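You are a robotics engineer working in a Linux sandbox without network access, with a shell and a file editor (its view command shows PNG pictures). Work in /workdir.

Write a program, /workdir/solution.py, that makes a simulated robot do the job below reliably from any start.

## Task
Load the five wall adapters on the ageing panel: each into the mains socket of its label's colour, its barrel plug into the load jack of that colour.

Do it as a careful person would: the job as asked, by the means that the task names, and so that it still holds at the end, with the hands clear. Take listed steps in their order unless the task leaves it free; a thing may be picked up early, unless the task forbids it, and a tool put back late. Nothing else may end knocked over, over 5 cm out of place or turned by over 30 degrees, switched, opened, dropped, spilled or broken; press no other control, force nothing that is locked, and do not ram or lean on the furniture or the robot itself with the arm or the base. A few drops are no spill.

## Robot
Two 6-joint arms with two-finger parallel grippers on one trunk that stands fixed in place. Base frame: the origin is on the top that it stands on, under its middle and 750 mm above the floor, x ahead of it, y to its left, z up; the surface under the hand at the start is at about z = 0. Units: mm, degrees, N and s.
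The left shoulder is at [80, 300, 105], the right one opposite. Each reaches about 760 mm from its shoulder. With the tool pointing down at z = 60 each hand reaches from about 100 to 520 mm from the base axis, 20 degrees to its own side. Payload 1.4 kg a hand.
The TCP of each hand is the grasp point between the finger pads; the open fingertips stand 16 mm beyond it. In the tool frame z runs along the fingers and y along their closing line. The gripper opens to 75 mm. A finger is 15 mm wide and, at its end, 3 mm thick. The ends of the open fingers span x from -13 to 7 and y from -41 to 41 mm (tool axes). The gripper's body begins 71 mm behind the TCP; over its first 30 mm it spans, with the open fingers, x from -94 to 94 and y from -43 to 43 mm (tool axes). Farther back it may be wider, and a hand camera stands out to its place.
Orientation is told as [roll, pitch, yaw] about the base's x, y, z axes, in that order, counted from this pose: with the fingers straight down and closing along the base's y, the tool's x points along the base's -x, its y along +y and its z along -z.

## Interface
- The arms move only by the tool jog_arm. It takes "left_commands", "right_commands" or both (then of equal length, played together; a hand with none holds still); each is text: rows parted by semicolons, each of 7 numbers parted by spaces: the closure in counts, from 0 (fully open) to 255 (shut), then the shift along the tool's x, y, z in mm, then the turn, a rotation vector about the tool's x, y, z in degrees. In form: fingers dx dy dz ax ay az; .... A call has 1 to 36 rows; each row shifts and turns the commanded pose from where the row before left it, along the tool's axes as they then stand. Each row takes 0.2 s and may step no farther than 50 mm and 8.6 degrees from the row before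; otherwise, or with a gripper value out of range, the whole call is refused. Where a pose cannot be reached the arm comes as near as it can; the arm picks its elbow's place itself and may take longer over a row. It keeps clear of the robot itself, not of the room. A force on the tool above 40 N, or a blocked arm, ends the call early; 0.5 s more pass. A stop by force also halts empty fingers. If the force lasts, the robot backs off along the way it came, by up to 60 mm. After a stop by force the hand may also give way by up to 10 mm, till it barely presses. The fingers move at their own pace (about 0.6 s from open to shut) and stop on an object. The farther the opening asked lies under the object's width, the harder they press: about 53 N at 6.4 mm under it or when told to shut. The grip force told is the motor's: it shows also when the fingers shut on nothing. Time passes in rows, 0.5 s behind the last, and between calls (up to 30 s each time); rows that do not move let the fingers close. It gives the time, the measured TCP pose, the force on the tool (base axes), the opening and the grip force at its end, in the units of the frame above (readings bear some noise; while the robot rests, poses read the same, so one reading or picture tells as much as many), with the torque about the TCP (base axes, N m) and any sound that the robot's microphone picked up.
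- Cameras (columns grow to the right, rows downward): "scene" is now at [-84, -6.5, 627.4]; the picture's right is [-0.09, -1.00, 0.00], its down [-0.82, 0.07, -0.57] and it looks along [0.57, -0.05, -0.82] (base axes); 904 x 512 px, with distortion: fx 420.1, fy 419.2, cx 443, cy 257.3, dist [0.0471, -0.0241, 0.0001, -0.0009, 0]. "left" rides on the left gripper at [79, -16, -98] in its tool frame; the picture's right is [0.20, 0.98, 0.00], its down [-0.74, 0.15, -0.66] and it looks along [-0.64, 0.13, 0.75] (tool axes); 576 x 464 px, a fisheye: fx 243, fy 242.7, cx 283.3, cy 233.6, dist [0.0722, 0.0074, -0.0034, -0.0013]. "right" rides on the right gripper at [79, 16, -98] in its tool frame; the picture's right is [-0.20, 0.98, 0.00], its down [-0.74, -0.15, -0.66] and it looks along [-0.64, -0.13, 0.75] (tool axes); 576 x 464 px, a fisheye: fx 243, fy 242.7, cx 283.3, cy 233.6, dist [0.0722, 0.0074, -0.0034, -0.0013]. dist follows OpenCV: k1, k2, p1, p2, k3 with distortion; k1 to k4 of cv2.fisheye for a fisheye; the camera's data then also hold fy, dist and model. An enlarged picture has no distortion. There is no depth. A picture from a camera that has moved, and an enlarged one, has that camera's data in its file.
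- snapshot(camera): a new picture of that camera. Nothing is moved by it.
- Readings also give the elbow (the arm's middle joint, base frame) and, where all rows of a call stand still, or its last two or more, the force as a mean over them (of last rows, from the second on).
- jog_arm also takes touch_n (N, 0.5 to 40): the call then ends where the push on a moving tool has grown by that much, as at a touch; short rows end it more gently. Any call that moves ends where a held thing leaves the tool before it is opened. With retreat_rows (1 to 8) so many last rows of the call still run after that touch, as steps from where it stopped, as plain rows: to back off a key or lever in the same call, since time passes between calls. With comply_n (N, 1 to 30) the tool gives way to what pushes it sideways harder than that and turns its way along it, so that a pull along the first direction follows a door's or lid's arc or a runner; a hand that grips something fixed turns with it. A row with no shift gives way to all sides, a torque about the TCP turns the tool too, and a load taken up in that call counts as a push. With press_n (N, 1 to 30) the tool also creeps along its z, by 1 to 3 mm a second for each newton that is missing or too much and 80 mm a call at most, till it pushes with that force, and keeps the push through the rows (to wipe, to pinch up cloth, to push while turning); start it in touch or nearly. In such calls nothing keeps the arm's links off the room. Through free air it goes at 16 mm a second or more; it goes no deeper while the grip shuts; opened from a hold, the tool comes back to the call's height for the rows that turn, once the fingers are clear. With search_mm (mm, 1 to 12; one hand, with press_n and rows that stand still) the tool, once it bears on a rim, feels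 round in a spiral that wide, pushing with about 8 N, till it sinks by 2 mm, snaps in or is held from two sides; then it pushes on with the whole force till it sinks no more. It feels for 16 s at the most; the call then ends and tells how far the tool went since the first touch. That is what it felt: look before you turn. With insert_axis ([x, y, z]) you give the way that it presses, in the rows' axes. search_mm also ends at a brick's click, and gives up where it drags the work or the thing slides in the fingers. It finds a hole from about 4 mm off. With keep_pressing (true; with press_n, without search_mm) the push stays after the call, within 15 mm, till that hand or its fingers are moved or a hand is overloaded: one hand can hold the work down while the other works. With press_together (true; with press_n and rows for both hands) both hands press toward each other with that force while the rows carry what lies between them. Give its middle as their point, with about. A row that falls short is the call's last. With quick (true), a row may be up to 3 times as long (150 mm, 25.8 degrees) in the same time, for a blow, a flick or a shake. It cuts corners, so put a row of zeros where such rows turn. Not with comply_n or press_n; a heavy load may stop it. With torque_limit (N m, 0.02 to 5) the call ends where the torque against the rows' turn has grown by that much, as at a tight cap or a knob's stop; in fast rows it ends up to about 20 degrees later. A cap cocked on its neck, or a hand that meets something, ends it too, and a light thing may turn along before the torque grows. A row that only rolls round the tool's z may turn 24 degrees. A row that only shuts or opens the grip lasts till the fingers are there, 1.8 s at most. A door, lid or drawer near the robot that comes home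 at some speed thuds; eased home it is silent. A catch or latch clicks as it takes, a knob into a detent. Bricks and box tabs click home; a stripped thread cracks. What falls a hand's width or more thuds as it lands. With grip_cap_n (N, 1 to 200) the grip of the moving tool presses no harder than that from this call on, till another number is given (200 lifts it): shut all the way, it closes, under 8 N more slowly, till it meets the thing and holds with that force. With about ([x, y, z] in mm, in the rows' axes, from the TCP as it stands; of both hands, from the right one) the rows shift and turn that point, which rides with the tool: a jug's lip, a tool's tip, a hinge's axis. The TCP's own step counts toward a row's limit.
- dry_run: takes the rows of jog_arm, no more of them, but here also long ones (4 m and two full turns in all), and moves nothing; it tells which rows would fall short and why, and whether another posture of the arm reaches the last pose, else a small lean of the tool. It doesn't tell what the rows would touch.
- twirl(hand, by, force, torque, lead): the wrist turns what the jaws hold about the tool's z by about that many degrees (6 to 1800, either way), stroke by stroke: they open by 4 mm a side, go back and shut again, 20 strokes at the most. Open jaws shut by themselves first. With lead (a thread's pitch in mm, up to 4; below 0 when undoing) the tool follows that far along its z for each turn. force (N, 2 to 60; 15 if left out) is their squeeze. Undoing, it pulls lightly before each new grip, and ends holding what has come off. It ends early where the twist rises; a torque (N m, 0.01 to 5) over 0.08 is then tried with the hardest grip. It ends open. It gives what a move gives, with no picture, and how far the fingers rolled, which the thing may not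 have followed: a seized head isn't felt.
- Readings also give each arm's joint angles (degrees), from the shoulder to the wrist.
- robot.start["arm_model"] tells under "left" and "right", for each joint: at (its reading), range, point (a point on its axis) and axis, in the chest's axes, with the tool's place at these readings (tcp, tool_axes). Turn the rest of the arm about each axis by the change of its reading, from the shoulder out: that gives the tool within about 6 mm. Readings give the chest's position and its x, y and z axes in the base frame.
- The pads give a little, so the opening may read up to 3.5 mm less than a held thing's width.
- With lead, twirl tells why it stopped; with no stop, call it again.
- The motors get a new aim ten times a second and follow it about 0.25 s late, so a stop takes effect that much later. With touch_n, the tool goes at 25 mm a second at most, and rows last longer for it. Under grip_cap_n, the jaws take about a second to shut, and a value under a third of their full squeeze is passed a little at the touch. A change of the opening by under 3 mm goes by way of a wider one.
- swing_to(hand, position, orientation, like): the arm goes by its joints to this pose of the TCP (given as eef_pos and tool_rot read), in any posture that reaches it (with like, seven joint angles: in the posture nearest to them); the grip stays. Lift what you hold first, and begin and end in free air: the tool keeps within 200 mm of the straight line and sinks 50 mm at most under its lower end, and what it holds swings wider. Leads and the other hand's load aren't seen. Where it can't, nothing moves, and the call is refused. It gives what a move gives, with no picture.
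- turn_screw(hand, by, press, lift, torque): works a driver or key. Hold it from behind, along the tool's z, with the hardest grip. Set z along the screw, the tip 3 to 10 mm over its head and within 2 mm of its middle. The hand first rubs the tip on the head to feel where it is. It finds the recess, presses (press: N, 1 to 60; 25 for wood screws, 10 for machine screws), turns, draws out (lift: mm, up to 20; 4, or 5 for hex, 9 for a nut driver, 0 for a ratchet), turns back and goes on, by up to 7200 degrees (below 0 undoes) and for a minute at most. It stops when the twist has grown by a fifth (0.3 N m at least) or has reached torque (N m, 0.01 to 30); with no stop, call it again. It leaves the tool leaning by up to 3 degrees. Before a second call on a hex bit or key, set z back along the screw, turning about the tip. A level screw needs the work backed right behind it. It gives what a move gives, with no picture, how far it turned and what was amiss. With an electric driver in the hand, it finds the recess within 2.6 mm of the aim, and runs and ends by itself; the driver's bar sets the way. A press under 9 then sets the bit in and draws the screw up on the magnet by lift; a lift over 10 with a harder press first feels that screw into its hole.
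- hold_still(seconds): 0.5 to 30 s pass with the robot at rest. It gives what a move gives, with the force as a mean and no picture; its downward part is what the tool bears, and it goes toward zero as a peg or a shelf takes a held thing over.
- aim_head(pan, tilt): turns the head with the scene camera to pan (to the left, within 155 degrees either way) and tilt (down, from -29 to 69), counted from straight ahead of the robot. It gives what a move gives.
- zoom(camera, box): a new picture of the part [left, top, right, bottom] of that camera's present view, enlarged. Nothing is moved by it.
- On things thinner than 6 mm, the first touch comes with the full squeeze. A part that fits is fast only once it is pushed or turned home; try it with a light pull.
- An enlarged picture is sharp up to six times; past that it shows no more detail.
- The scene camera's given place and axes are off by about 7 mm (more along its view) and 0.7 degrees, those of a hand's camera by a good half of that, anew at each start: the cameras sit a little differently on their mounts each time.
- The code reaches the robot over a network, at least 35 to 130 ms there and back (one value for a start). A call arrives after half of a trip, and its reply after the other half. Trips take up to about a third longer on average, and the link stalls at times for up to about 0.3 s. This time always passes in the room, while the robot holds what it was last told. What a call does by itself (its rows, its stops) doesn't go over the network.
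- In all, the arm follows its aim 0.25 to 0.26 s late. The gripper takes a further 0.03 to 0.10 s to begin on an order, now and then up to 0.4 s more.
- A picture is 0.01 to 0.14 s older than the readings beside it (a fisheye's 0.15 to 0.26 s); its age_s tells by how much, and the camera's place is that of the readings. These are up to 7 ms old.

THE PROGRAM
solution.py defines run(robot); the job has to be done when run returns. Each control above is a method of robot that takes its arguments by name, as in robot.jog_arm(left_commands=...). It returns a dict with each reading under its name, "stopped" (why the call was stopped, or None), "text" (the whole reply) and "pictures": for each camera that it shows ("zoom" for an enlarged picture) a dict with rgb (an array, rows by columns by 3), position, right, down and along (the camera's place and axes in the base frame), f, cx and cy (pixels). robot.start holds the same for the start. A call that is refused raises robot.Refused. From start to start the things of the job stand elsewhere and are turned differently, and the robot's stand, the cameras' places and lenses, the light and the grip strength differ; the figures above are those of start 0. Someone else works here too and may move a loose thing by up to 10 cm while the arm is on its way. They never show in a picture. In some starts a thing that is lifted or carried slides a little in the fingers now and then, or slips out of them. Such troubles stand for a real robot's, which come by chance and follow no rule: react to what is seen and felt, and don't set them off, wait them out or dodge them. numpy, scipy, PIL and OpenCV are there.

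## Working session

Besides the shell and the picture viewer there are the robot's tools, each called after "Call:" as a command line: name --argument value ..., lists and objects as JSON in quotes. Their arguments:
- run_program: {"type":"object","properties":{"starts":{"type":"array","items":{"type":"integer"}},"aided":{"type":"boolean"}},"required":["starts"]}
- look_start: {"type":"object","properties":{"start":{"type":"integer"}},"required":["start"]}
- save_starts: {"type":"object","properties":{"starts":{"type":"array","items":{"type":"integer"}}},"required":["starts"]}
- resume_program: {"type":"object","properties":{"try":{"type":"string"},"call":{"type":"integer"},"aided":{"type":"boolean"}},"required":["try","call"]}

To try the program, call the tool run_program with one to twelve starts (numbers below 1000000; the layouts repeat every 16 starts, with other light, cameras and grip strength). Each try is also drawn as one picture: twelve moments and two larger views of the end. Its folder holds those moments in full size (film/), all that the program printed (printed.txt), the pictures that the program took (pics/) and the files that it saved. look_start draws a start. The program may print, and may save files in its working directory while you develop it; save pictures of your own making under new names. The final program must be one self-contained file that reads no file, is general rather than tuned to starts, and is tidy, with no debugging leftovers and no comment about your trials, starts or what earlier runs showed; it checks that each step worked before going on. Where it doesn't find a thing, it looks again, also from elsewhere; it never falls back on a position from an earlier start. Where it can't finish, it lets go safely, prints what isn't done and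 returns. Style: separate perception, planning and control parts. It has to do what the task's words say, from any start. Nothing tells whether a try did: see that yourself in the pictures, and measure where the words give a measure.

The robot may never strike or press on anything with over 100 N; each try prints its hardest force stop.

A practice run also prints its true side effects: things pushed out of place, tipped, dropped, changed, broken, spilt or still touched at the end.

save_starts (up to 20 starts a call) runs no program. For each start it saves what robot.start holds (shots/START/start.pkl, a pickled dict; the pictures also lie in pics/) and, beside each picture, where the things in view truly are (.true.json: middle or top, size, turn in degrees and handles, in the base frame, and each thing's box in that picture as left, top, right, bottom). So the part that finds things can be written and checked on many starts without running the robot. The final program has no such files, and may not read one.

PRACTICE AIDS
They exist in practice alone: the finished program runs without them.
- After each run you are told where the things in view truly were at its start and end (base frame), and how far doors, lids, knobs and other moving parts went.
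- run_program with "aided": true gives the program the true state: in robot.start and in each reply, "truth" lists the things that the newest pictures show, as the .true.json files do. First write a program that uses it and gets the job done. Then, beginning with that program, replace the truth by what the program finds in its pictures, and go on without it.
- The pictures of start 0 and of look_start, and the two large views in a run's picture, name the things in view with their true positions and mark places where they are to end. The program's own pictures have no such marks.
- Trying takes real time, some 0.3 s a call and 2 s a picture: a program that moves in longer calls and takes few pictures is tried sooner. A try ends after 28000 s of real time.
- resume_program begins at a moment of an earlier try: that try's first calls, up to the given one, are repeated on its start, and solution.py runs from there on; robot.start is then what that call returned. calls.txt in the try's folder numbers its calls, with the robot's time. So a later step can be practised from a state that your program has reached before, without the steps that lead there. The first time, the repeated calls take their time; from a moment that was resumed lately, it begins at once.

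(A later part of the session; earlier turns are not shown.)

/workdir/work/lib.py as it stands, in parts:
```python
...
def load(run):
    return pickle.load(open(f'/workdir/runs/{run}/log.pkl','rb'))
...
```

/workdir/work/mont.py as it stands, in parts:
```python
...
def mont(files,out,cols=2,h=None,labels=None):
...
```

```bash
cd /workdir/work; cat src/b_pictures.py; cat src/c_parts.py
```

```text
# ==================================================================================================
# Perception: pictures
# ==================================================================================================

class Picture:
    """A camera picture with its lens, and the camera's pose as far as it is known."""

    def __init__(self, data, balance):
        self.rgb = cv2.GaussianBlur(data["rgb"] * balance.astype(np.float32), (0, 0), 0.7)
        self.size = np.array(self.rgb.shape[1::-1])
        self.focal = np.array([data["f"], data.get("fy", data["f"])])
        self.centre = np.array([data["cx"], data["cy"]])
        self.model, self.dist = data.get("model"), data.get("dist")
        self.pose = pose_at(data["position"])
        axes = np.column_stack([data["right"], data["down"], data["along"]])
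        self.pose[:3, :3] = Rotation.from_matrix(axes).as_matrix()

    def seen_from(self, pose):
        other = copy.copy(self)
        other.pose = pose
        return other

    def through_lens(self, local):
        """Pixels of points that are given in the camera's own axes."""
        if self.model == "fisheye":
            radius = np.maximum(norm(local[..., :2], axis=-1), 1e-9)
            angle = np.arctan2(radius, local[..., 2])
            bend = np.polyval(np.r_[self.dist[::-1], 1.0], np.minimum(angle, 1.5) ** 2)
            flat = local[..., :2] * (angle * bend / radius)[..., None]
        else:
            flat = local[..., :2] / np.maximum(local[..., 2:], 1e-3)
            if self.model == "radial":
                square = np.minimum((flat ** 2).sum(-1, keepdims=True), 2.5)
                flat = flat * (1 + square * (self.dist[0] + square * self.dist[1]))
        return flat * self.focal + self.centre

    def project(self, points):
        return self.through_lens(carry_points(inv(self.pose), points))

    def holds(self, pixels, margin=3):
        inside = np.all((pixels > margin) & (pixels < self.size - 1 - margin), axis=-1)
        if self.model == "fisheye":
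            inside &= norm(pixels - self.centre, axis=-1) < 0.49 * self.size[0]
        return inside

    def box_around(self, points, least):
        """The box [left, top, right, bottom] that holds the points, or None if they aren't in view."""
        pixels = self.project(points)
        middle = (pixels.min(0) + pixels.max(0)) / 2
        half = np.maximum(np.ptp(pixels, axis=0), least) / 2
        low, high = np.maximum(middle - half, 0), np.minimum(middle + half, self.size)
        return [int(v) for v in (*low, *high)] if np.all(high - low > 20) else None


def white_balance(rgb):
    """Gains that make a picture's prevailing colour, the bench's, grey."""
    pixels = rgb.reshape(-1, 3)[::7].astype(float)
    pixels = pixels[pixels.min(1) > 40]
    return 1 / np.median(pixels / pixels.mean(1, keepdims=True), axis=0)


def sample(image, pixels, smoothness=cv2.INTER_LINEAR):
    """The image's values at an array of pixel positions; zero outside it."""
    count, row = pixels[..., 0].size, 1024
    grid = np.resize(pixels.astype(np.float32), (count // row + 1, row, 2))
    values = cv2.remap(image, grid, None, smoothness).reshape(-1, *image.shape[2:])
    return values[:count].reshape(pixels.shape[:-1] + image.shape[2:])


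def colourfulness(rgb, colour):
    """How surely each pixel has this colour, from 0 to 1; any neutral pixel passes for white."""
    red, green, blue = np.moveaxis(rgb / (rgb.sum(-1, keepdims=True) + 25), -1, 0)
    excess = {"red": red - green - np.maximum(green - blue, 0),
              "yellow": np.minimum(red, green) - blue - 0.5 * abs(red - green),
              "green": green - np.maximum(red, blue),
              "blue": np.minimum(blue - green, (blue - red) / 2)}
    if colour == "white":
        return 1 - ramp(np.max(list(excess.values()), axis=0), 0.04, 0.09)
    return ramp(excess[colour], 0.03, 0.12)


# ==================================================================================================
# Perception: fitting known outlines to the edges in pictures
# ==================================================================================================

# Mixes of R, G and B that rise with a colour.
PAINT = {"red": (1, -0.7, -0.3), "yellow": (0.5, 0.5, -1), "green": (-0.7, 1, -0.3), "blue": (-1, 0, 1),
         "white": (0.3, 0.4, 0.3), "black": (-0.3, -0.4, -0.3)}


def edge(start, end, inward, colour, count):
    """Points of an outline: each with its edge's direction, the way into the colour and the paint."""
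    along = np.subtract(end, start) / norm(np.subtract(end, start))
    return [(point, along, inward, PAINT[colour]) for point in np.linspace(start, end, count)]


def rectangle(middle, across, along, colour, corner, counts):
    """The outline of a coloured rectangle with the given half sides, short of its corners."""
    rows = []
    for out, side, count in ((across, along, counts[0]), (along, across, counts[1])):
        reach = side * (1 - corner / norm(side))
        for sign in (1, -1):
            rim = middle + sign * out
            rows += edge(rim - reach, rim + reach, -sign * out / norm(out), colour, count)
    return rows


def carry_outline(pose, outline):
    moved = outline.copy()
    moved[:, :3] = outline[:, :3] @ pose[:3, :3].T
    moved[:, 0] += pose[:3, 3]
    return moved


@dataclass
class Fit:
    pose: np.ndarray
    matched: int  # outline points that lie on an edge in the last picture
    share: float  # their share of the points in view


def find_edges(picture, outline, reach):
    """Looks across each outline point, up to reach mm, for the edge at which its paint begins.

    Gives the edges' pixels, their normals, the pixels per mm and a weight, 0 where none is found.
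    """
    points, along, inward, paint = np.moveaxis(outline, 1, 0)
    pixels = picture.project(points)
    tangent = picture.project(points + 0.1 * along) - pixels
    tangent /= norm(tangent, axis=1, keepdims=True) + 1e-12
    normal = tangent[:, ::-1] * [-1, 1]
    normal *= np.sign(((picture.project(points + 0.1 * inward) - pixels) * normal).sum(1))[:, None]
    scale = picture.focal[0] / norm(points - picture.pose[:3, 3], axis=1)
    window = np.clip(reach * scale, 1.5, 60)

    steps = np.arange(-np.ceil(window.max()) - 1, np.ceil(window.max()) + 1.1, 0.5)
    line = pixels[:, None] + steps[:, None] * normal[:, None]
    spacing = np.clip(0.15 * scale, 1, 2)[:, None, None] * tangent[:, None]
    colours = np.mean([sample(picture.rgb, line + k * spacing, cv2.INTER_CUBIC) for k in (-1, 0, 1)], 0)
    profile = (colours * paint[:, None]).sum(-1)
    slope, steps = profile[:, 2:] - profile[:, :-2], steps[1:-1]
    nearness = np.maximum(1 - 0.6 * (steps / window[:, None]) ** 2, 0)
    peak = np.clip((slope * nearness).argmax(1), 1, len(steps) - 2)
    before, top, after = (slope[np.arange(len(peak)), peak + k] for k in (-1, 0, 1))
    offset = steps[peak] + 0.25 * (before - after) / np.minimum(before - 2 * top + after, -1e-6)
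    found = picture.holds(pixels) & (top > 4) & (top >= before) & (top >= after)
    weight = np.where(found, ramp(top, 2, 12), 0)
    return pixels + np.where(found, offset, 0)[:, None] * normal, normal, scale, weight


def fit_outline(pictures, outline, guess, spread, reaches):
    """The pose that lays the outline on the pictures' edges.

    spread tells how far the guess may be off along and about each of its own axes.
    """
    stiffness = np.diag(1 / np.square(spread))
    twist = np.zeros(6)

    def misses(trial):
        points = carry_points(guess @ from_twist(trial), outline[:, 0])
        pixels = np.concatenate([picture.project(points) for picture in pictures])
        return ((pixels - edges) * normal).sum(1)

    for reach in reaches:
        placed = carry_outline(guess @ from_twist(twist), outline)
        found = [find_edges(picture, placed, reach) for picture in pictures]
        edges, normal, scale, weight = (np.concatenate(column) for column in zip(*found))
        noise = np.maximum(0.4, 0.1 * scale)
        for tolerance in (0.6, 0.3, 0.15):
            miss = misses(twist)
            slopes = np.column_stack([(misses(twist + 0.01 * e) - miss) / 0.01 for e in np.eye(6)])
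            trust = weight / noise ** 2 / (1 + (miss / np.maximum(tolerance * reach * scale, noise)) ** 2)
            weighted = slopes.T * trust
            twist -= np.linalg.solve(weighted @ slopes + stiffness, weighted @ miss + stiffness @ twist)

    pose = guess @ from_twist(twist)
    matched = int(((weight > 0) & (abs(misses(twist)) < 2.5 * noise))[-len(outline):].sum())
    in_view = pictures[-1].holds(pictures[-1].project(carry_points(pose, outline[:, 0]))).sum()
    return Fit(pose, matched, matched / max(in_view, 1))


# ==================================================================================================
# Perception: where a camera stands, from the panel's print; where the fingers are, from their outline
# ==================================================================================================

def field_middle(colour):
    return (2 - COLOURS.index(colour)) * PRINT_PITCH - 0.15


def panel_outline():
    rows = []
    for colour in COLOURS:
        middle = np.array([0, field_middle(colour), SOCKET_HEIGHT])
        rows += rectangle(middle - 1.68 * Z, 51.83 * Y, 31.8 * Z, colour, 6, (10, 16))
        rows += rectangle(middle + [20.89, 0, 36.16], 51.83 * Y, 14.41 * X, colour, 6, (4, 10))
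        for angle in np.radians(np.arange(0, 360, 30)):
            out = np.array([0, np.cos(angle), np.sin(angle)])
            rows.append((middle + [0, -29.71, -0.09] + 7.97 * out, np.cross(X, out), out, PAINT[colour]))
    return np.array(rows, float)


PANEL_OUTLINE = panel_outline()
FIELD_PAINTED = np.vstack([lattice([0], [-45, -11], [28, 42]), lattice([0], [0, 20, 40], [65]),
                           lattice([20], [-40, 40], [PANEL_HEIGHT])])
FIELD_BARE = np.vstack([lattice([0], [-56, 56], [25, 55]), lattice([0], [-29, 8, 35], [42]),
                        lattice([0], [-30, 30], [3, PANEL_HEIGHT])])


def best_panel_view(picture, cameras):
    """Of these camera poses, the one from which the coloured fields fall where the picture has them."""
    soft = cv2.GaussianBlur(picture.rgb, (0, 0), 1.5)
    to_camera = inv(np.array(cameras))
    score = 0
    for colour in COLOURS[:4]:
        likeness = cv2.GaussianBlur(colourfulness(soft, colour), (0, 0), 1.5)
        for points, sign in ((FIELD_PAINTED, 1), (FIELD_BARE, -1)):
            local = (points + field_middle(colour) * Y) @ to_camera[:, :3, :3].transpose(0, 2, 1)
            score += sign * sample(likeness, picture.through_lens(local + to_camera[:, None, :3, 3])).mean(1)
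    return cameras[int(np.argmax(score))]


def locate_camera(pictures, guess, spread, reaches):
    """The pose of the camera that took the pictures, or None if too little of the panel shows."""
    fit = fit_outline([picture.seen_from(np.eye(4)) for picture in pictures],
                      carry_outline(inv(guess), PANEL_OUTLINE), np.eye(4), np.repeat(spread, 3), reaches)
    trace("fix", fit.matched, round(fit.share, 2))
    return guess @ inv(fit.pose) if fit.matched >= 70 and fit.share > 0.3 else None


def search_scene_camera(picture):
    """Finds the panel anywhere on the bench in a picture whose pose is given in the base frame."""
    panel = pose_at([450, 0, 0])
    for shifts, turns in ((np.arange(-200, 201, 10), np.arange(-12, 13, 3)), (np.arange(-12, 13, 3), np.arange(-3, 3.1))):
        steps = [from_twist([x, y, 0, 0, 0, turn]) for x, y, turn in lattice(shifts, shifts, turns)]
        camera = best_panel_view(picture, inv(panel @ np.array(steps)) @ picture.pose)
        panel = picture.pose @ inv(camera)
    return locate_camera([picture], camera, (15, 1.5), (8, 5, 3))


def search_hand_camera(picture, guess):
    """Locates a hand camera whose guessed pose may be many degrees off."""
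    for turns, rolls, depths in ((np.arange(-15, 15.1, 1.5), (-8, -4, 0, 4, 8), (-20, 0, 20)),
                                 (np.arange(-2, 2.1, 0.5), (-3, -1.5, 0, 1.5, 3), (-12, -6, 0, 6, 12))):
        steps = [from_twist(twist) for twist in lattice([0], [0], depths, turns, turns, rolls)]
        guess = best_panel_view(picture, guess @ np.array(steps))
    return locate_camera([picture], guess, (30, 8), (8, 6, 4, 2, 1))


FINGER_CORNER = np.array([6.5, 0.0, 15.5])  # the fingertips' corner on the camera's side, in tool axes


def finger_outline(width):
    rows = []
    for side in (1, -1):
        pad, out = side * width / 2 * Y, side * Y
        rows += edge(pad + [-5, 0, 12.5], pad + [-22, 0, -10], -X, "white", 12)
        rows += edge(pad + 2.9 * out + [7, 0, 12], pad + 6.4 * out + [7, 0, -9], out, "white", 12)
        rows += edge(pad + out + FINGER_CORNER, pad + 1.6 * out + FINGER_CORNER, X + Z, "white", 6)
    return np.array(rows, float)


def locate_fingers(pictures, mount, width):
    """The camera's true place in the tool frame, from pictures of the open fingers on changing ground."""
    backdrop = pictures[0].seen_from(mount)
    brightest = np.max([picture.rgb.max(-1) for picture in pictures], axis=0)
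    backdrop.rgb = np.dstack([70 * np.log(np.clip(brightest, 10, 0.75 * np.median(brightest)))] * 3)
    outline = finger_outline(width)
    shifts = lattice(np.arange(-12, 12.1), np.arange(-12, 12.1), np.arange(-12, 13, 3)) @ mount[:3, :3].T
    outside, inside = (sample(backdrop.rgb[..., 0],
                              backdrop.project(outline[:, 0] + depth * outline[:, 2] + shifts[:, None]))
                       for depth in (1.5, -1.5))
    guess = pose_at(shifts[np.minimum(outside - inside, 35).mean(1).argmax()])
    fit = fit_outline([backdrop], outline, guess, (5, 5, 5, 0.3, 0.3, 0.3), (2, 1.5, 1))
    trace("fingers", round(fit.share, 2), twist_between(np.eye(4), fit.pose))
    return inv(fit.pose) @ mount if fit.share > 0.6 else None


# ==================================================================================================
# Perception: adapters and barrel plugs
# ==================================================================================================

def ring_section(count):
    """Points round a plug's ring, a square with well rounded corners, and their normals."""
    angles = np.linspace(0, 2 * np.pi, count, endpoint=False)
    rays = np.column_stack([0 * angles, np.sin(angles), np.cos(angles)])
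    points = 5.6 * rays / norm(rays, 4, axis=1, keepdims=True)
    return points, points ** 3 / norm(points ** 3, axis=1, keepdims=True)


def plug_outline(colour, eye, setting):
    """As much of a plug's ring as shows from the eye, and of a lying plug also its dark body."""
    toward = eye * (Y + Z) / norm(eye[1:])
    arc = [(point, np.cross(X, normal)) for point, normal in zip(*ring_section(60))
           if (point[2] > 5.3 if setting == "held" else point[2] > -2 and normal @ toward > 0.35)]
    rows = [(point + 4 * end * X, along, -end * X, PAINT[colour]) for point, along in arc for end in (1, -1)]
    if setting == "lying":
        rows += [(0.98 * point + 16 * X, along, -X, PAINT["black"]) for point, along in arc]
    points = ring_section(180)[0]
    for out in (np.cross(X, toward), np.cross(toward, X)):
        brow = points[(points @ out).argmax()]
        if setting != "held":
            rows += edge(brow - 3 * X, brow + 3 * X, -out, colour, 6)
        if setting == "lying":
            rows += edge(0.98 * brow + 6 * X, 0.98 * brow + 14 * X, -out, "black", 12)
    return rows


def part_outline(part, eye, setting):
    """The outline by which a part is measured when it is "lying", "held" or "seated"."""
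    if part.kind is PLUG:
        return np.array(plug_outline(part.colour, eye, setting), float)
    return np.array(rectangle(13.15 * Z, 14 * Y, 21 * X, part.colour, 1.5, (20, 14)), float)


def height_in_air(kind, pose):
    return max(0.0, body_corners(kind, pose)[:, 2].min())


def fit_part(picture, part, guess, spread, trials=((0,) * 6,), setting="lying"):
    """The best fit of the part's outline, begun from the guess as shifted and turned by each trial."""
    reaches = (3, 2, 1) if part.kind is ADAPTER else (1.2, 0.8) if setting == "held" else (2.5, 1.5, 1)
    fits = []
    for trial in trials:
        start = guess @ pose_at(trial[:3], *trial[3:])
        outline = part_outline(part, (inv(start) @ picture.pose)[:3, 3], setting)
        fits.append(fit_outline([picture], outline, start, spread, reaches))
    fit = max(fits, key=lambda fit: fit.share - 0.004 * min(norm(twist_between(guess, fit.pose)), 20)
              - 0.015 * (setting == "lying") * height_in_air(part.kind, fit.pose))
    trace("@", "measure", part.colour, part.kind.name, guess, fit.pose, spread, {"setting": setting})
    trace("measure", setting, len(fits), round(fit.share, 2), fit.pose[:3, 3], angles_of(fit.pose), twist_between(guess, fit.pose))
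    return fit


def pose_on_bench(picture, part, rough):
    """The exact pose of a loose part, which may be turned round or propped up; None if it doesn't show."""
    slides, headings = ((0, -7, 7), (0,)) if part.kind is ADAPTER else ((0,), (0, 180))
    trials = lattice(slides, [0], [0], [0], [0], np.add.outer(headings, (0, -14, 14)).ravel())
    fit = fit_part(picture, part, rough, (4, 4, 1, 3, 3, 8), trials)
    if fit.share < part.kind.good_fit:
        eye = (inv(rough) @ picture.pose)[:3, 3]
        attitudes = list(lattice((0, 12), (0, -28, 28), (0, -16, 16), headings))
        if part.kind is PLUG:  # an arched lead may stand it on its nose
            attitudes += list(lattice([14], (0, 45), (30, 55), range(0, 360, 30)))
        trials = [(*lift * eye / eye[2], *angles) for lift, *angles in attitudes]
        propped = fit_part(picture, part, rough, (4, 4, 3, 10, 8, 10), trials)
        fit = propped if propped.share > fit.share + 0.1 else fit
    return fit.pose if fit.share > 0.6 * part.kind.good_fit else None


def pose_near(picture, part, guess):
    """The pose of a loose part that was last measured at the guess; None if it doesn't show there."""
    eye = (inv(guess) @ picture.pose)[:3, 3]
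    shows_depth = part.kind is ADAPTER or eye[2] > 0.47 * norm(eye)  # a plug seen end on doesn't
    spread = (1, 2, 1 if shows_depth else 0.12, 2, 2, 3)
    setting = "seated" if has_entered(part, guess) else "lying"
    fit = fit_part(picture, part, guess, spread, setting=setting)
    if fit.share < part.kind.good_fit:
        nudges = lattice((0, -5, 5), (0, -3, 3), [0], [0], [0], (0, -10, 10))
        fit = fit_part(picture, part, guess, spread, nudges, setting)
    return fit.pose if fit.share > 0.4 * part.kind.good_fit else None


def pose_in_fingers(picture, part, guess):
    """The pose of a held part, which may have slid from the guess; None if it doesn't show."""
    kind = part.kind
    spread = (1, 1, 1, 1, 2, 1) if kind is ADAPTER else (0.3, 0.1, 0.5, 0.1, 0.2, 0.1)
    fit = fit_part(picture, part, guess, spread, setting="held")
    mirrors_field = kind is PLUG and has_entered(part, shifted(guess, 2 * X))  # which drowns its ring
    if fit.share >= kind.good_fit or mirrors_field:
        return fit.pose
    slides = lattice((0, -6, 6), [0], -np.linspace(0, 1.4, 6) * kind.half_height, [0], (0, -12, 12), [0])
    slid = fit_part(picture, part, guess, (2, spread[1], 2, spread[3], 6, spread[5]), slides, "held")
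    fit = slid if slid.share > fit.share + 1 - kind.good_fit else fit
    return fit.pose if fit.share > (0.55 if kind is ADAPTER else 0.3) else None


def pose_in_socket(picture, part):
    """The pose of a part that sits in its socket, home or not; None if it doesn't show there."""
    trials = np.outer(-np.arange(0, part.kind.depth, 4), np.eye(6)[0])
    fit = fit_part(picture, part, part.seat, (3, 0.5, 0.1, 2, 0.5, 0.5), trials, "seated")
    trace("in socket", str(part), round(gap(part, fit.pose), 1), round(fit.share, 2))
    return fit.pose if fit.share > 0.35 else None


class TopView:
    """Pictures taken from one place, laid out on a level plane at one pixel a millimetre."""

    def __init__(self, pictures, low, high, height):
        self.eye, self.low, self.height = pictures[0].pose[:3, 3], np.asarray(low, float), height
        xs, ys = np.meshgrid(np.arange(low[0], high[0]), np.arange(low[1], high[1]))
        plane = np.dstack([xs, ys, np.full(xs.shape, height)])
        self.rgb = np.zeros(plane.shape, np.float32)
        self.free = np.zeros(xs.shape, np.uint8)
        for picture in pictures:
            pixels = picture.project(plane)
            shown = picture.holds(pixels, 1)
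            density = picture.focal[0] / norm(plane.mean((0, 1)) - self.eye)
            colours = sample(cv2.GaussianBlur(picture.rgb, (0, 0), 0.3 * density), pixels)
            overlap = shown & (self.free > 0)
            exposure = self.rgb[overlap].mean() / colours[overlap].mean() if overlap.any() else 1
            self.rgb[shown], self.free[shown] = exposure * colours[shown], 1
        self.shade = np.log(np.maximum(self.rgb.max(-1), 0) + 8)
        self.cover(lattice([0, 100], [-PANEL_HALF_LENGTH - 25, PANEL_HALF_LENGTH + 25], [0, 30]))

    def project(self, points):
        rays = points - self.eye
        return self.eye[:2] + rays[..., :2] * (self.height - self.eye[2]) / np.minimum(rays[..., 2:], -5) - self.low

    def cover(self, corners):
        """Rules out what lies behind a body with these corners."""
        cv2.fillConvexPoly(self.free, cv2.convexHull(self.project(corners).astype(np.int32)), 0)

    def relief(self, sort, size):
        """By how much things narrower than size stand out from what lies round them."""
        return cv2.morphologyEx(self.shade, sort, cv2.getStructuringElement(cv2.MORPH_ELLIPSE, (size, size)))

    def likeness(self, colour, size):
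        likeness = colourfulness(self.rgb, colour) * self.free
        if colour == "white":
            bench = cv2.medianBlur((self.shade * 40).astype(np.uint8), 91) / np.float32(40)
            likeness *= ramp(self.shade - bench, -0.1, 0.45)
            likeness *= ramp(self.relief(cv2.MORPH_TOPHAT, size + 12), 0.2, 0.7)
        return likeness.astype(np.float32)

    def spots(self, likeness, size, count):
        """The middles of the most telling patches of about this size."""
        soft = cv2.GaussianBlur(likeness, (0, 0), size / 3)
        peaks = (soft >= cv2.dilate(soft, np.ones((size, size), np.uint8))) & (soft > 0.15)
        rows, columns = np.nonzero(peaks)
        order = np.argsort(-soft[rows, columns])[:count]
        return np.column_stack([columns, rows])[order] + self.low


def lead_beyond(thread, start, height):
    """How surely a lead runs on, away from the part's middle, from this x; it may bend to either side."""
    steps = np.array([2.0, 7, 12, 17])
    courses = [np.column_stack([start + np.sign(start) * steps, slope * (steps + 3), np.full(4, height)])
               for slope in np.linspace(-0.45, 0.45, 7)]
    return ramp(thread(np.vstack(courses)), 0.1, 0.6).reshape(-1, len(courses), len(steps)).mean(-1).max(-1)


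def adapter_score(mark, shade, thread):
    """A label with large type at its front, on a dark body that has a lead behind."""
    label = np.vstack([lattice([-18, -9, 0, 9, 18], [-12, 12], [13]), lattice([-8, 1, 18.5], [-5, 5], [13])])
    body = lattice([-25, 25], [-11, -4, 4, 11], [13])
    beside = lattice([-16, -5, 5, 16], [-16.5, 16.5], [13])
    large_type = lattice([6, 9, 12, 15], np.linspace(-10, 10, 9), [13])
    small_type = large_type * [-1, 1, 1] - 3 * X
    shape = mark(label).mean(-1) - mark(np.vstack([body, beside])).mean(-1)
    contrast = ramp(shade(label).mean(-1) - shade(body).mean(-1), -0.2, 0.6)
    type_ahead = sum(layer(large_type).std(-1) - layer(small_type).std(-1) for layer in (mark, shade))
    heading = ramp(type_ahead, -0.15, 0.15) + lead_beyond(thread, ADAPTER.tail, -3)
    return shape * contrast * (0.7 + 0.15 * heading)


def plug_score(mark, shade, thread):
    """A ring with a thick dark body ahead of it, and a slim tail and a lead behind."""
    ring = lattice([-2.5, 0, 2.5], [-3, 0, 3], [5.5])
    body = lattice([7, 10.5, 14], [-3.5, 0, 3.5], [5])
    tail = lattice([-18, -14, -10], [0], [1])
    beside = np.vstack([lattice([6, 12], [-9, 9], [1]), lattice([-19, -15], [-7, 7], [0])])
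    dark = shade(np.vstack([body, tail])).mean(-1, keepdims=True)
    shape = mark(ring).mean(-1) - mark(np.vstack([body, tail, lattice([0], [-11, 11], [1])])).mean(-1)
    contrast = ramp(shade(ring) - dark, 0, 1.2).mean(-1) + ramp(shade(beside) - dark, 0, 0.9).mean(-1)
    return shape * (0.4 + 0.3 * contrast) * (0.55 + 0.45 * lead_beyond(thread, -PLUG.tip, -2))


def detect(view, part):
    """The rough pose of a part that lies level with its mark in the view's plane, or None."""
    score, size = (adapter_score, 25) if part.kind is ADAPTER else (plug_score, 7)
    layers = view.likeness(part.colour, size), view.shade, view.relief(cv2.MORPH_BLACKHAT, 9)
    spots = view.spots(layers[0], size, 20 if part.colour == "white" else 4)
    if not len(spots):
        return None
    height = view.height - part.kind.half_height
    places = np.column_stack([spots, np.zeros(len(spots))])

    def probe(layer, points):
        flat = (places[:, :1] + 1j * places[:, 1:2]
                + np.exp(1j * np.radians(places[:, 2:])) * (points[:, 0] + 1j * points[:, 1]))
        heights = np.broadcast_to(height + points[:, 2], flat.shape)
        return sample(layer, view.project(np.dstack([flat.real, flat.imag, heights])))

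    for shifts, turns in ((np.linspace(-0.24, 0.24, 5) * size, np.arange(-180, 180, 12)),
                          ((-1.5, 0, 1.5), (-6, 0, 6)), ((-0.7, 0, 0.7), (-4, -2, 0, 2, 4))):
        places = (places[:, None] + lattice(shifts, shifts, turns)).reshape(-1, 3)
        scores = score(*(functools.partial(probe, layer) for layer in layers))
        places = places[np.argsort(-scores)[:40]]
    x, y, yaw = places[0]
    trace("detect", str(part), places[0], round(float(scores.max()), 2))
    return pose_at([x, y, height], yaw=yaw) if scores.max() > 0.42 else None


def detect_parts(pictures, parts, known, low, high, clutter=()):
    """Rough poses of those parts that show between two corners on the bench.

    What lies behind the known parts, or behind any of the clutter's sets of corners, is ruled out.
    """
    found = {}
    for kind in (ADAPTER, PLUG):
        wanted = [part for part in parts if part.kind is kind]
        if wanted:
            view = TopView(pictures, low, high, 2 * kind.half_height)
            for corners in (*clutter, *(body_corners(other.kind, pose) for other, pose in {**known, **found}.items())):
                view.cover(corners)
            found.update({part: pose for part in wanted if (pose := detect(view, part)) is not None})
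    return found
```

```bash
cd /workdir/runs/023_start70; ls . pics | head -60; cat printed.txt | head -80; cat calls.txt | cut -c1-200 | head -60; cat ../../work/proxy.py ../../work/shows.py ../../work/sm.sh ../../work/mv.sh
```

```text
.:
calls.txt
film
film.png
log.pkl
pics
printed.txt
prog_used.py
solution.py
trace.txt

pics:
000_left.json
000_left.png
000_right.json
000_right.png
000_scene.json
000_scene.png
003_scene.json
003_scene.png
004_zoom.json
004_zoom.png
005_zoom.json
005_zoom.png
008_left.json
008_left.png
011_left.json
011_left.png
013_left.json
013_left.png
015_left.json
015_left.png
018_left.json
018_left.png
020_left.json
020_left.png
024_right.json
024_right.png
026_right.json
026_right.png
029_right.json
029_right.png
031_right.json
031_right.png
033_right.json
033_right.png
036_right.json
036_right.png
038_right.json
038_right.png
041_right.json
041_right.png
043_right.json
043_right.png
Stopped: the right camera doesn't make out the panel and its own fingers.
Not plugged in: red adapter, yellow adapter, green adapter, blue adapter, white adapter, red barrel plug, yellow barrel plug, green barrel plug, blue barrel plug, white barrel plug.
real 84s cpu 6s calls 42
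1 1.2 s aim_head
2 2.2 s hold_still
3 2.3 s snapshot
4 3.1 s zoom
5 3.2 s zoom
6 4.1 s swing_to
7 5.2 s jog_arm
8 5.2 s snapshot
9 7.7 s jog_arm
10 7.8 s snapshot
11 10.1 s jog_arm
12 10.1 s snapshot
13 12.6 s jog_arm
14 12.6 s snapshot
15 14.8 s jog_arm
16 14.8 s snapshot
17 16.7 s jog_arm
18 16.7 s snapshot
19 20.0 s jog_arm
20 20.7 s swing_to
21 20.8 s snapshot
22 23.0 s jog_arm
23 23.1 s snapshot
24 25.1 s jog_arm
25 25.1 s snapshot
26 27.6 s jog_arm
27 27.7 s snapshot
28 29.8 s jog_arm
29 29.9 s snapshot
30 31.7 s jog_arm
31 31.7 s snapshot
32 34.4 s jog_arm
33 34.4 s snapshot
34 36.8 s jog_arm
35 36.8 s snapshot
36 40.1 s jog_arm
37 40.1 s snapshot
38 41.5 s jog_arm
39 42.3 s swing_to
40 44.3 s jog_arm
41 47.3 s jog_arm
import pickle,time,traceback,builtins,copy,re
class Proxy:
    def __init__(s,robot):
        st=robot.start
        for c in ('scene','left','right'):
            if c not in st['pictures']: st['pictures'][c]=robot.snapshot(camera=c)['pictures'][c]
        if 'arm_model' not in st: st['arm_model']=pickle.load(open('/workdir/shots/0/start.pkl','rb'))['arm_model']
        s._r=robot; s.start=robot.start; s.Refused=robot.Refused; s.log=[('start',{},s._slim(robot.start))]; s.truth={}; s.last=robot.start
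    def _slim(s,r):
        r=dict(r); r['pictures']={c:{k:v for k,v in p.items() if k!='rgb'} for c,p in r['pictures'].items()}; return r
    def __getattr__(s,n):
        f=getattr(s._r,n)
        def g(**kw):
            try: r=f(**kw)
            except Exception as e:
                s.log.append((n,kw,{'refused':str(e),'pictures':{}})); s.trace('REFUSED',n,e); raise
            s.log.append((n,kw,s._slim(r)))
            if 'time' in r:
                s.last=r
                odd=[l for l in r['text'].split('\n') if not l.startswith(('time','left_','right_','left joints','right joints','chest','head','stops so far'))]
                if odd: s.trace('TEXT',odd)
            if r['pictures']:
                for t in r.get('truth') or []: s.truth[t['name']]=t
            return r
        return g
    def save(s): pickle.dump(s.log,open('log.pkl','wb'))
def wrap(robot,fn):
    import prog
    p=Proxy(robot); t=time.time(); f=open('trace.txt','w')
    def trace(*a):
        if isinstance(a[0],str) and a[0]=='@': p.log[-1][2].setdefault('kept',[]).append(copy.deepcopy(a[1:])); return
        builtins.print(re.sub(r'\[ ','[',re.sub(' +',' ',' '.join(map(str,(f'[{len(p.log)-1}]',)+a)))),file=f,flush=True)
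    def pr(*a): trace('PRINT',*a); builtins.print(*a)
    prog.trace=p.trace=trace; prog.print=pr
    try: fn(p)
    except Exception: pr(traceback.format_exc())
    finally: p.save(); print(f'real {time.time()-t:.0f}s cpu {time.process_time():.0f}s calls {len(p.log)}')
# shows.py cols height run:call,call ... ; t prefix = top view of the survey at or before the call
import sys,os; from lib import *; import mont
from prog import *
cols=int(sys.argv[1]); h=int(sys.argv[2]); ims=[];lab=[]
for a in sys.argv[3:]:
    run,cs=a.split(':'); short=run; run=glob.glob('/workdir/runs/%03d_start%s'%(int(run.split('.')[0]),run.split('.')[1]))[0].split('/')[-1]; log=load(run)
    have=[n for n in range(1,len(log)) if log[n][2]['pictures']]
    for c in cs.split(','):
        if c[0]=='t':
            c,*yy=c[1:].split('@'); y=int(yy[0]) if yy else 0; w=175 if yy else 420
            n,kept=[(n,k) for n in have if n<=int(c) for k in log[n][2].get('kept',[]) if k[0]=='survey'][-1]
            ps=[Picture(data(run,i,log),kept[2]).seen_from(kept[1]) for i in(n-2,n,n-1)]
            v=TopView(ps,(-270,y-w),(30,y+w),15); im=np.ascontiguousarray(bgr(255*(np.maximum(v.rgb,0)/255)**.7).transpose(1,0,2)[::-1,::-1])
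        else:
            n=max(n for n in have if n<=int(c)); im=(255*(cv2.imread(pfile(run,n,log))/255)**.7).astype(np.uint8)
        ims.append(im); lab.append(f'{short} {n}')
if os.path.exists('a.png'): os.remove('a.png')
mont.mont(ims,'a.png',cols,h,lab)
#!/bin/bash
# the odd parts of runs: lines round anything that isn't a plain move
for r in "$@"; do echo "== $r"; grep "MOVE\|PRINT\|TEXT\|MISSING \['\|REFUSED\|NOTE" ../runs/$r/trace.txt | grep -v "TEXT \['heard: snap'\]\|arm was blocked\|All five" | grep -B1 -A${A:-0} --no-group-separator -v MOVE | sed 's/barrel //; s/\.0 / /g; s/\. / /g; s/\.\]/]/g; s/MOVE //; s/the commanded pose is now the measured one//; s/array//g; s/PRINT Setback: the//; s/NOTE //' | cut -c1-130 | head -${N:-22}; done
#!/bin/bash
# mv.sh run from : moves and notes from a call on
grep "MOVE\|NOTE\|PRINT\|TEXT" ../runs/$1/trace.txt | grep -v "TEXT \['heard: snap'\]\|arm was blocked" | awk -v f=${2:-0} '{n=substr($1,2)+0; if(n>=f)print}' | sed 's/barrel //; s/\.0 / /g; s/\. / /g; s/\.\]/]/g; s/MOVE //; s/array//g; s/\(\.[0-9]\)[0-9]*//g; s/PRINT Setback: the//; s/NOTE //' | cut -c1-110 | head -${N:-30}
```

```bash
cd /workdir/work; cut -c1-170 ../runs/023_start70/trace.txt | tail -42; python3 shows.py 3 300 23.70:21,23,25,29,33,37
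```

```text
[3] fix 320 0.7
[5] fix 216 0.94
[6] anchor [0. -0.2 0. 0. 0. 0. ]
[8] fix 104 0.55
[8] look left [4.75 13.19 -0.62 0.75 -2.75 0.34]
[10] fix 191 0.6
[10] look left [3.9 0.74 -4.36 -0.29 0.02 -0.16]
[12] fix 207 0.45
[12] look left [-1.87 0.35 1.05 -0.87 0. -0.15]
[14] fix 205 0.52
[14] look left [2.69 -1.14 1.76 0.03 -0.52 -0.04]
[16] fix 264 0.57
[16] look left [-0.83 -0.07 -0.78 -0.39 0.12 0.32]
[18] fix 235 0.51
[18] look left [-0.8 0.45 -0.36 -0.47 0.23 0.05]
[18] fingers 0.92 [-1.1 -1.99 1.43 0.35 0. -0.01]
[20] anchor [-0. 0.3 0. 0. 0. -0.1]
[21] fix 82 0.31
[21] look right [2.18 18.47 0.33 0.71 -0.31 1.02]
[23] fix 129 0.4
[23] look right [3.95 -5.19 6.19 -0.32 -0.15 -0.85]
[25] fix 151 0.33
[25] look right [3.56 6.99 0.64 1.28 -1.03 0.28]
[27] fix 130 0.33
[27] look right [-4.35 2.87 4.78 0.75 -3.06 -1.61]
[29] fix 189 0.41
[29] look right [0.31 1.74 -0.43 0.67 0.51 -0.3 ]
[31] fix 139 0.3
[31] look right [-0.76 1.09 -0.51 0.57 0.06 -0.25]
[31] fingers 0.48 [-1.01 -5.33 -1.15 0.02 0.03 -0.02]
[33] fix 138 0.38
[33] look right [-0.14 -1.13 -0.89 -0.53 -0.15 0.02]
[33] fingers 0.48 [-1.01 -5.33 -1.15 0.02 0.03 -0.02]
[35] fix 159 0.37
[35] look right [-1.89 -1.76 2. -1.05 0.06 -0.14]
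[35] fingers 0.43 [-1.02 -5.33 -1.12 0.01 0.02 -0.01]
[37] fix 130 0.28
[37] fingers 0.45 [-0.97 -5.34 -1.29 0.03 0.02 -0.06]
[37] PRINT Stopped: the right camera doesn't make out the panel and its own fingers.
[38] TEXT ['left hand out of reach, approached as far as the arm can: row 3 (row 3: joint 4 at its end (1 is at the shoulder); short by 11.0 mm and 0.0 degrees)']
[39] anchor [-0. -0. 0. 0. -0. -0.]
[41] PRINT Not plugged in: red adapter, yellow adapter, green adapter, blue adapter, white adapter, red barrel plug, yellow barrel plug, green barrel plug, blue barrel pl
```

View /workdir/work/a.png

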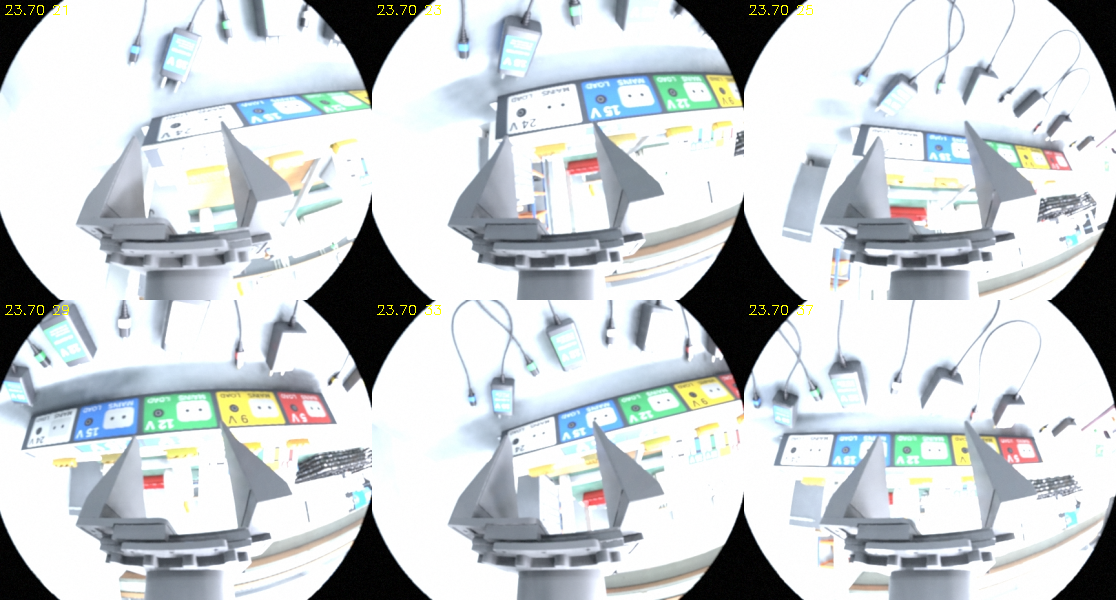

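```bash
cd /workdir/work; cat mont.py lib.py; python3 - <<'E'
import cv2,mont,glob,numpy as np
r='../runs/023_start70/pics/'
fs=['003_scene','004_zoom','011_left','018_left','026_right','033_right']
import os
if os.path.exists('a.png'): os.remove('a.png')
mont.mont([cv2.imread(r+f+'.png') for f in fs],'a.png',2,400,fs)
rows=[]
for d in sorted(glob.glob('../shots/*'),key=lambda d:int(d.split('/')[-1])):
    import pickle
    s=pickle.load(open(d+'/start.pkl','rb'))
    o=[]
    for c in('scene','left','right'):
        im=s['pictures'][c]['rgb']; m=im.max(-1)>30
        o.append('%3d/%.2f'%(np.median(im[m]),(im.min(-1)[m]>245).mean()))
    print(d.split('/')[-1],*o,end=' | ')
E
```

```text
import sys, cv2, numpy as np
def mont(files,out,cols=2,h=None,labels=None):
    ims=[cv2.imread(f) if isinstance(f,str) else f for f in files]
    if h: ims=[cv2.resize(i,(int(i.shape[1]*h/i.shape[0]),h),interpolation=cv2.INTER_AREA) for i in ims]
    H=max(i.shape[0] for i in ims);W=max(i.shape[1] for i in ims)
    rows=(len(ims)+cols-1)//cols
    M=np.zeros((H*rows,W*cols,3),np.uint8)
    for k,i in enumerate(ims):
        i=i.copy()
        lab=labels[k] if labels else (files[k].split('/')[-1] if isinstance(files[k],str) else '')
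        cv2.putText(i,lab,(4,14),0,0.45,(0,255,255),1)
        M[k//cols*H:k//cols*H+i.shape[0],k%cols*W:k%cols*W+i.shape[1]]=i
    cv2.imwrite(out,M)
if __name__=='__main__':
    mont(sys.argv[4:],sys.argv[1],int(sys.argv[2]),int(sys.argv[3]) or None)
import pickle,json,glob,cv2,numpy as np
from PIL import Image
def load(run):
    return pickle.load(open(f'/workdir/runs/{run}/log.pkl','rb'))
def pfile(run,n,log=None):
    log=log or load(run)
    fs=sorted(glob.glob(f'/workdir/runs/{run}/pics/*.png'),key=lambda f:int(f.split('/')[-1].split('_')[0]))
    ns=[i for i,l in enumerate(log) if i and l[2]['pictures']]
    return fs[len(fs)-len(ns)+ns.index(n)]
def data(run,n,log=None):
    log=log or load(run); (c,p),=[(c,p) for c,p in log[n][2]['pictures'].items()][:1]
    d=dict(p); d['rgb']=np.array(Image.open(pfile(run,n,log)).convert('RGB')); return d
def data0(run,c,log=None):
    log=log or load(run); d=dict(log[0][2]['pictures'][c]); d['rgb']=np.array(Image.open(f'/workdir/runs/{run}/pics/000_{c}.png').convert('RGB')); return d
def tname(part): return part.colour+('-label wall adapter' if part.kind.name=='adapter' else '-ring barrel plug')
def bgr(rgb,g=1): return np.ascontiguousarray(np.clip(rgb[...,::-1]*g,0,255).astype(np.uint8))
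class Replay:
    class Refused(Exception): pass
    def __init__(s,run):
        s.run=run; s.L=load(run); s.n=0; s.start=dict(s.L[0][2],pictures={c:data0(run,c,s.L) for c in s.L[0][2]['pictures']}); s.truth={}; s.last=s.start
    def trace(s,*a): pass
    def __getattr__(s,name):
        def g(**kw):
            s.n+=1; l=s.L[s.n]; assert l[0]==name,(s.n,l[0],name); r=dict(l[2])
            if r['pictures']:
                r['pictures']={list(r['pictures'])[0]:data(s.run,s.n,s.L)}
                for t in r.get('truth') or []: s.truth[t['name']]=t
            if 'time' in r: s.last=r
            return r
        return g
0  94/0.01 116/0.00  91/0.00 | 1 109/0.02 101/0.00  91/0.00 | 2 109/0.00 124/0.00 105/0.00 | 3  88/0.00 103/0.00  76/0.00 | 4 109/0.00 123/0.01 101/0.00 | 5  98/0.00  99/0.00 103/0.01 | 6 121/0.01 110/0.00 100/0.00 | 7  97/0.00 115/0.00 106/0.01 | 8  92/0.00 100/0.00  92/0.00 | 9 107/0.02 129/0.01  96/0.00 | 10 110/0.02 127/0.00 117/0.02 | 11 111/0.00 124/0.00 113/0.00 | 12  96/0.00 111/0.00  99/0.00 | 13 104/0.01 114/0.00  91/0.00 | 14 106/0.03 115/0.00  97/0.00 | 15 100/0.01  92/0.00  84/0.00 | 
```

View /workdir/work/a.png

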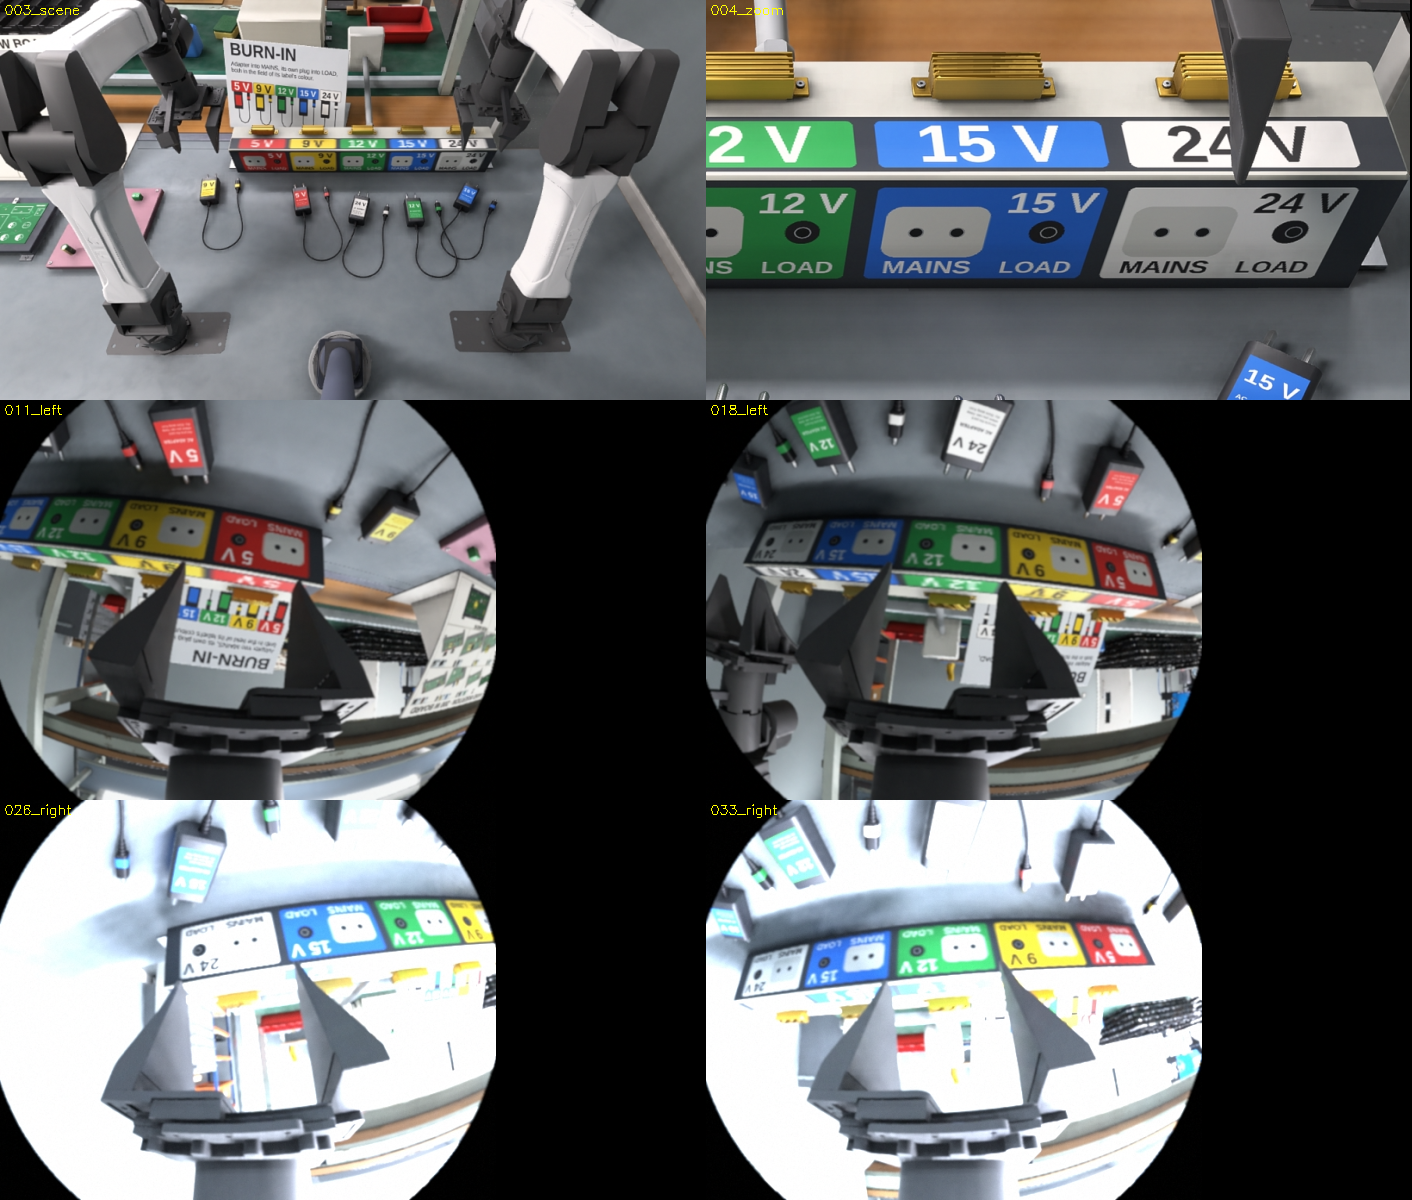

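```bash
cd /workdir/work; python3 - <<'E'
import cv2,mont,glob,numpy as np,os
fs=['../runs/023_start70/pics/000_right.png','../runs/023_start54/pics/000_right.png','../runs/016_start38/pics/000_right.png']
if os.path.exists('a.png'): os.remove('a.png')
mont.mont(fs,'a.png',3,330,['70','54','38'])
for d in sorted(glob.glob('../runs/01[3-6]_*')+glob.glob('../runs/023_*')):
    o=[]
    for c in('scene','left','right'):
        f=sorted(glob.glob(d+f'/pics/*_{c}.png'))[:3]
        for g in f[:1]+f[2:3]:
            im=cv2.imread(g); m=im.max(-1)>30
            o.append('%3d'%(np.median(im[m])))
        o.append(',')
    print(d.split('/')[-1][1:].replace('_start','.'),*o,end=' | ')
E
cat ../runs/023_start70/pics/000_right.json | head -c 600
```

```text
13.2 109 , 124 117 , 105 104 , | 13.3  88 , 103  97 ,  76  92 , | 13.4 109 , 123 101 , 101 112 , | 13.5  98 ,  99  94 , 103 110 , | 13.6 121 , 110  96 , 100 114 , | 13.7  97 , 115 101 , 106  99 , | 13.8  92 , 100  95 ,  92  90 , | 13.9 107 , 129 116 ,  96 115 , | 14.7  97 , 115 101 , 106  99 , | 14.9 107 , 129 116 ,  96 114 , | 15.0  94 , 116 105 ,  91  97 , | 15.1 109 , 101 103 ,  91  93 , | 15.10 110 , 127 112 , 117 116 , | 15.11 111 , 124 110 , 113 123 , | 15.12  96 , 111 109 ,  99  98 , | 15.13 104 , 114 112 ,  91  98 , | 15.14 106 , 115 117 ,  97 112 , | 15.15 100 ,  92  88 ,  84  89 , | 16.20  73 , 126 103 , 103 103 , | 16.22 100 , 123 107 , 101  96 , | 16.27 114 , 117 121 , 102 117 , | 16.38 117 , 133 126 , 111 119 , | 16.43 126 , 111 108 ,  75  86 , | 16.6 121 , 110  96 , 100 114 , | 23.17  92 , 109 103 ,  96 108 , | 23.18 111 , 118 108 , 103 109 , | 23.19 119 , 123 125 , 124 120 , | 23.21 120 , 118 105 , 101 111 , | 23.54 105 , 114 106 ,  98  95 , | 23.59 103 , 113 112 ,  92 101 , | 23.70 108 , 128 115 , 253 253 , |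 23.75 150 , 116 108 , 110 110 , | {"position": [321.9, -280.2, 224.7], "right": [0.2024, 0.9793, 0.0029], "down": [0.7491, -0.1567, 0.6437], "along": [0.6308, -0.1282, -0.7653], "f": 243.0, "cx": 283.3, "cy": 233.6, "fy": 242.7, "dist": [0.0722, 0.0074, -0.0034, -0.0013], "model": "fisheye", "age_s": 0.178}
```

View /workdir/work/a.png

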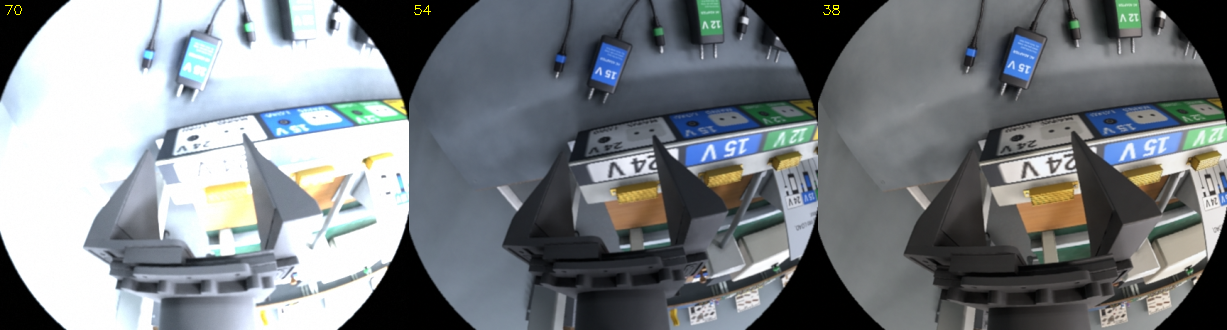

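Call:
save_starts --starts '[70,86,102,118,134,150,100,101,103,104,105,106,107,108,109,110,111,112,113,114]'

```text
shots/70: start.pkl, pics/000_scene.true.json, pics/000_right.true.json, pics/000_left.true.json
shots/86: start.pkl, pics/000_scene.true.json, pics/000_right.true.json, pics/000_left.true.json
shots/102: start.pkl, pics/000_scene.true.json, pics/000_right.true.json, pics/000_left.true.json
shots/118: start.pkl, pics/000_scene.true.json, pics/000_right.true.json, pics/000_left.true.json
shots/134: start.pkl, pics/000_scene.true.json, pics/000_right.true.json, pics/000_left.true.json
shots/150: start.pkl, pics/000_scene.true.json, pics/000_right.true.json, pics/000_left.true.json
shots/100: start.pkl, pics/000_scene.true.json, pics/000_right.true.json, pics/000_left.true.json
shots/101: start.pkl, pics/000_scene.true.json, pics/000_right.true.json, pics/000_left.true.json
shots/103: start.pkl, pics/000_scene.true.json, pics/000_right.true.json, pics/000_left.true.json
shots/104: start.pkl, pics/000_scene.true.json, pics/000_right.true.json, pics/000_left.true.json
shots/105: start.pkl, pics/000_scene.true.json, pics/000_right.true.json, pics/000_left.true.json
shots/106: start.pkl, pics/000_scene.true.json, pics/000_right.true.json, pics/000_left.true.json
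shots/107: start.pkl, pics/000_scene.true.json, pics/000_right.true.json, pics/000_left.true.json
shots/108: start.pkl, pics/000_scene.true.json, pics/000_right.true.json, pics/000_left.true.json
shots/109: start.pkl, pics/000_scene.true.json, pics/000_right.true.json, pics/000_left.true.json
shots/110: start.pkl, pics/000_scene.true.json, pics/000_right.true.json, pics/000_left.true.json
shots/111: start.pkl, pics/000_scene.true.json, pics/000_right.true.json, pics/000_left.true.json
shots/112: start.pkl, pics/000_scene.true.json, pics/000_right.true.json, pics/000_left.true.json
shots/113: start.pkl, pics/000_scene.true.json, pics/000_right.true.json, pics/000_left.true.json
shots/114: start.pkl, pics/000_scene.true.json, pics/000_right.true.json, pics/000_left.true.json
```

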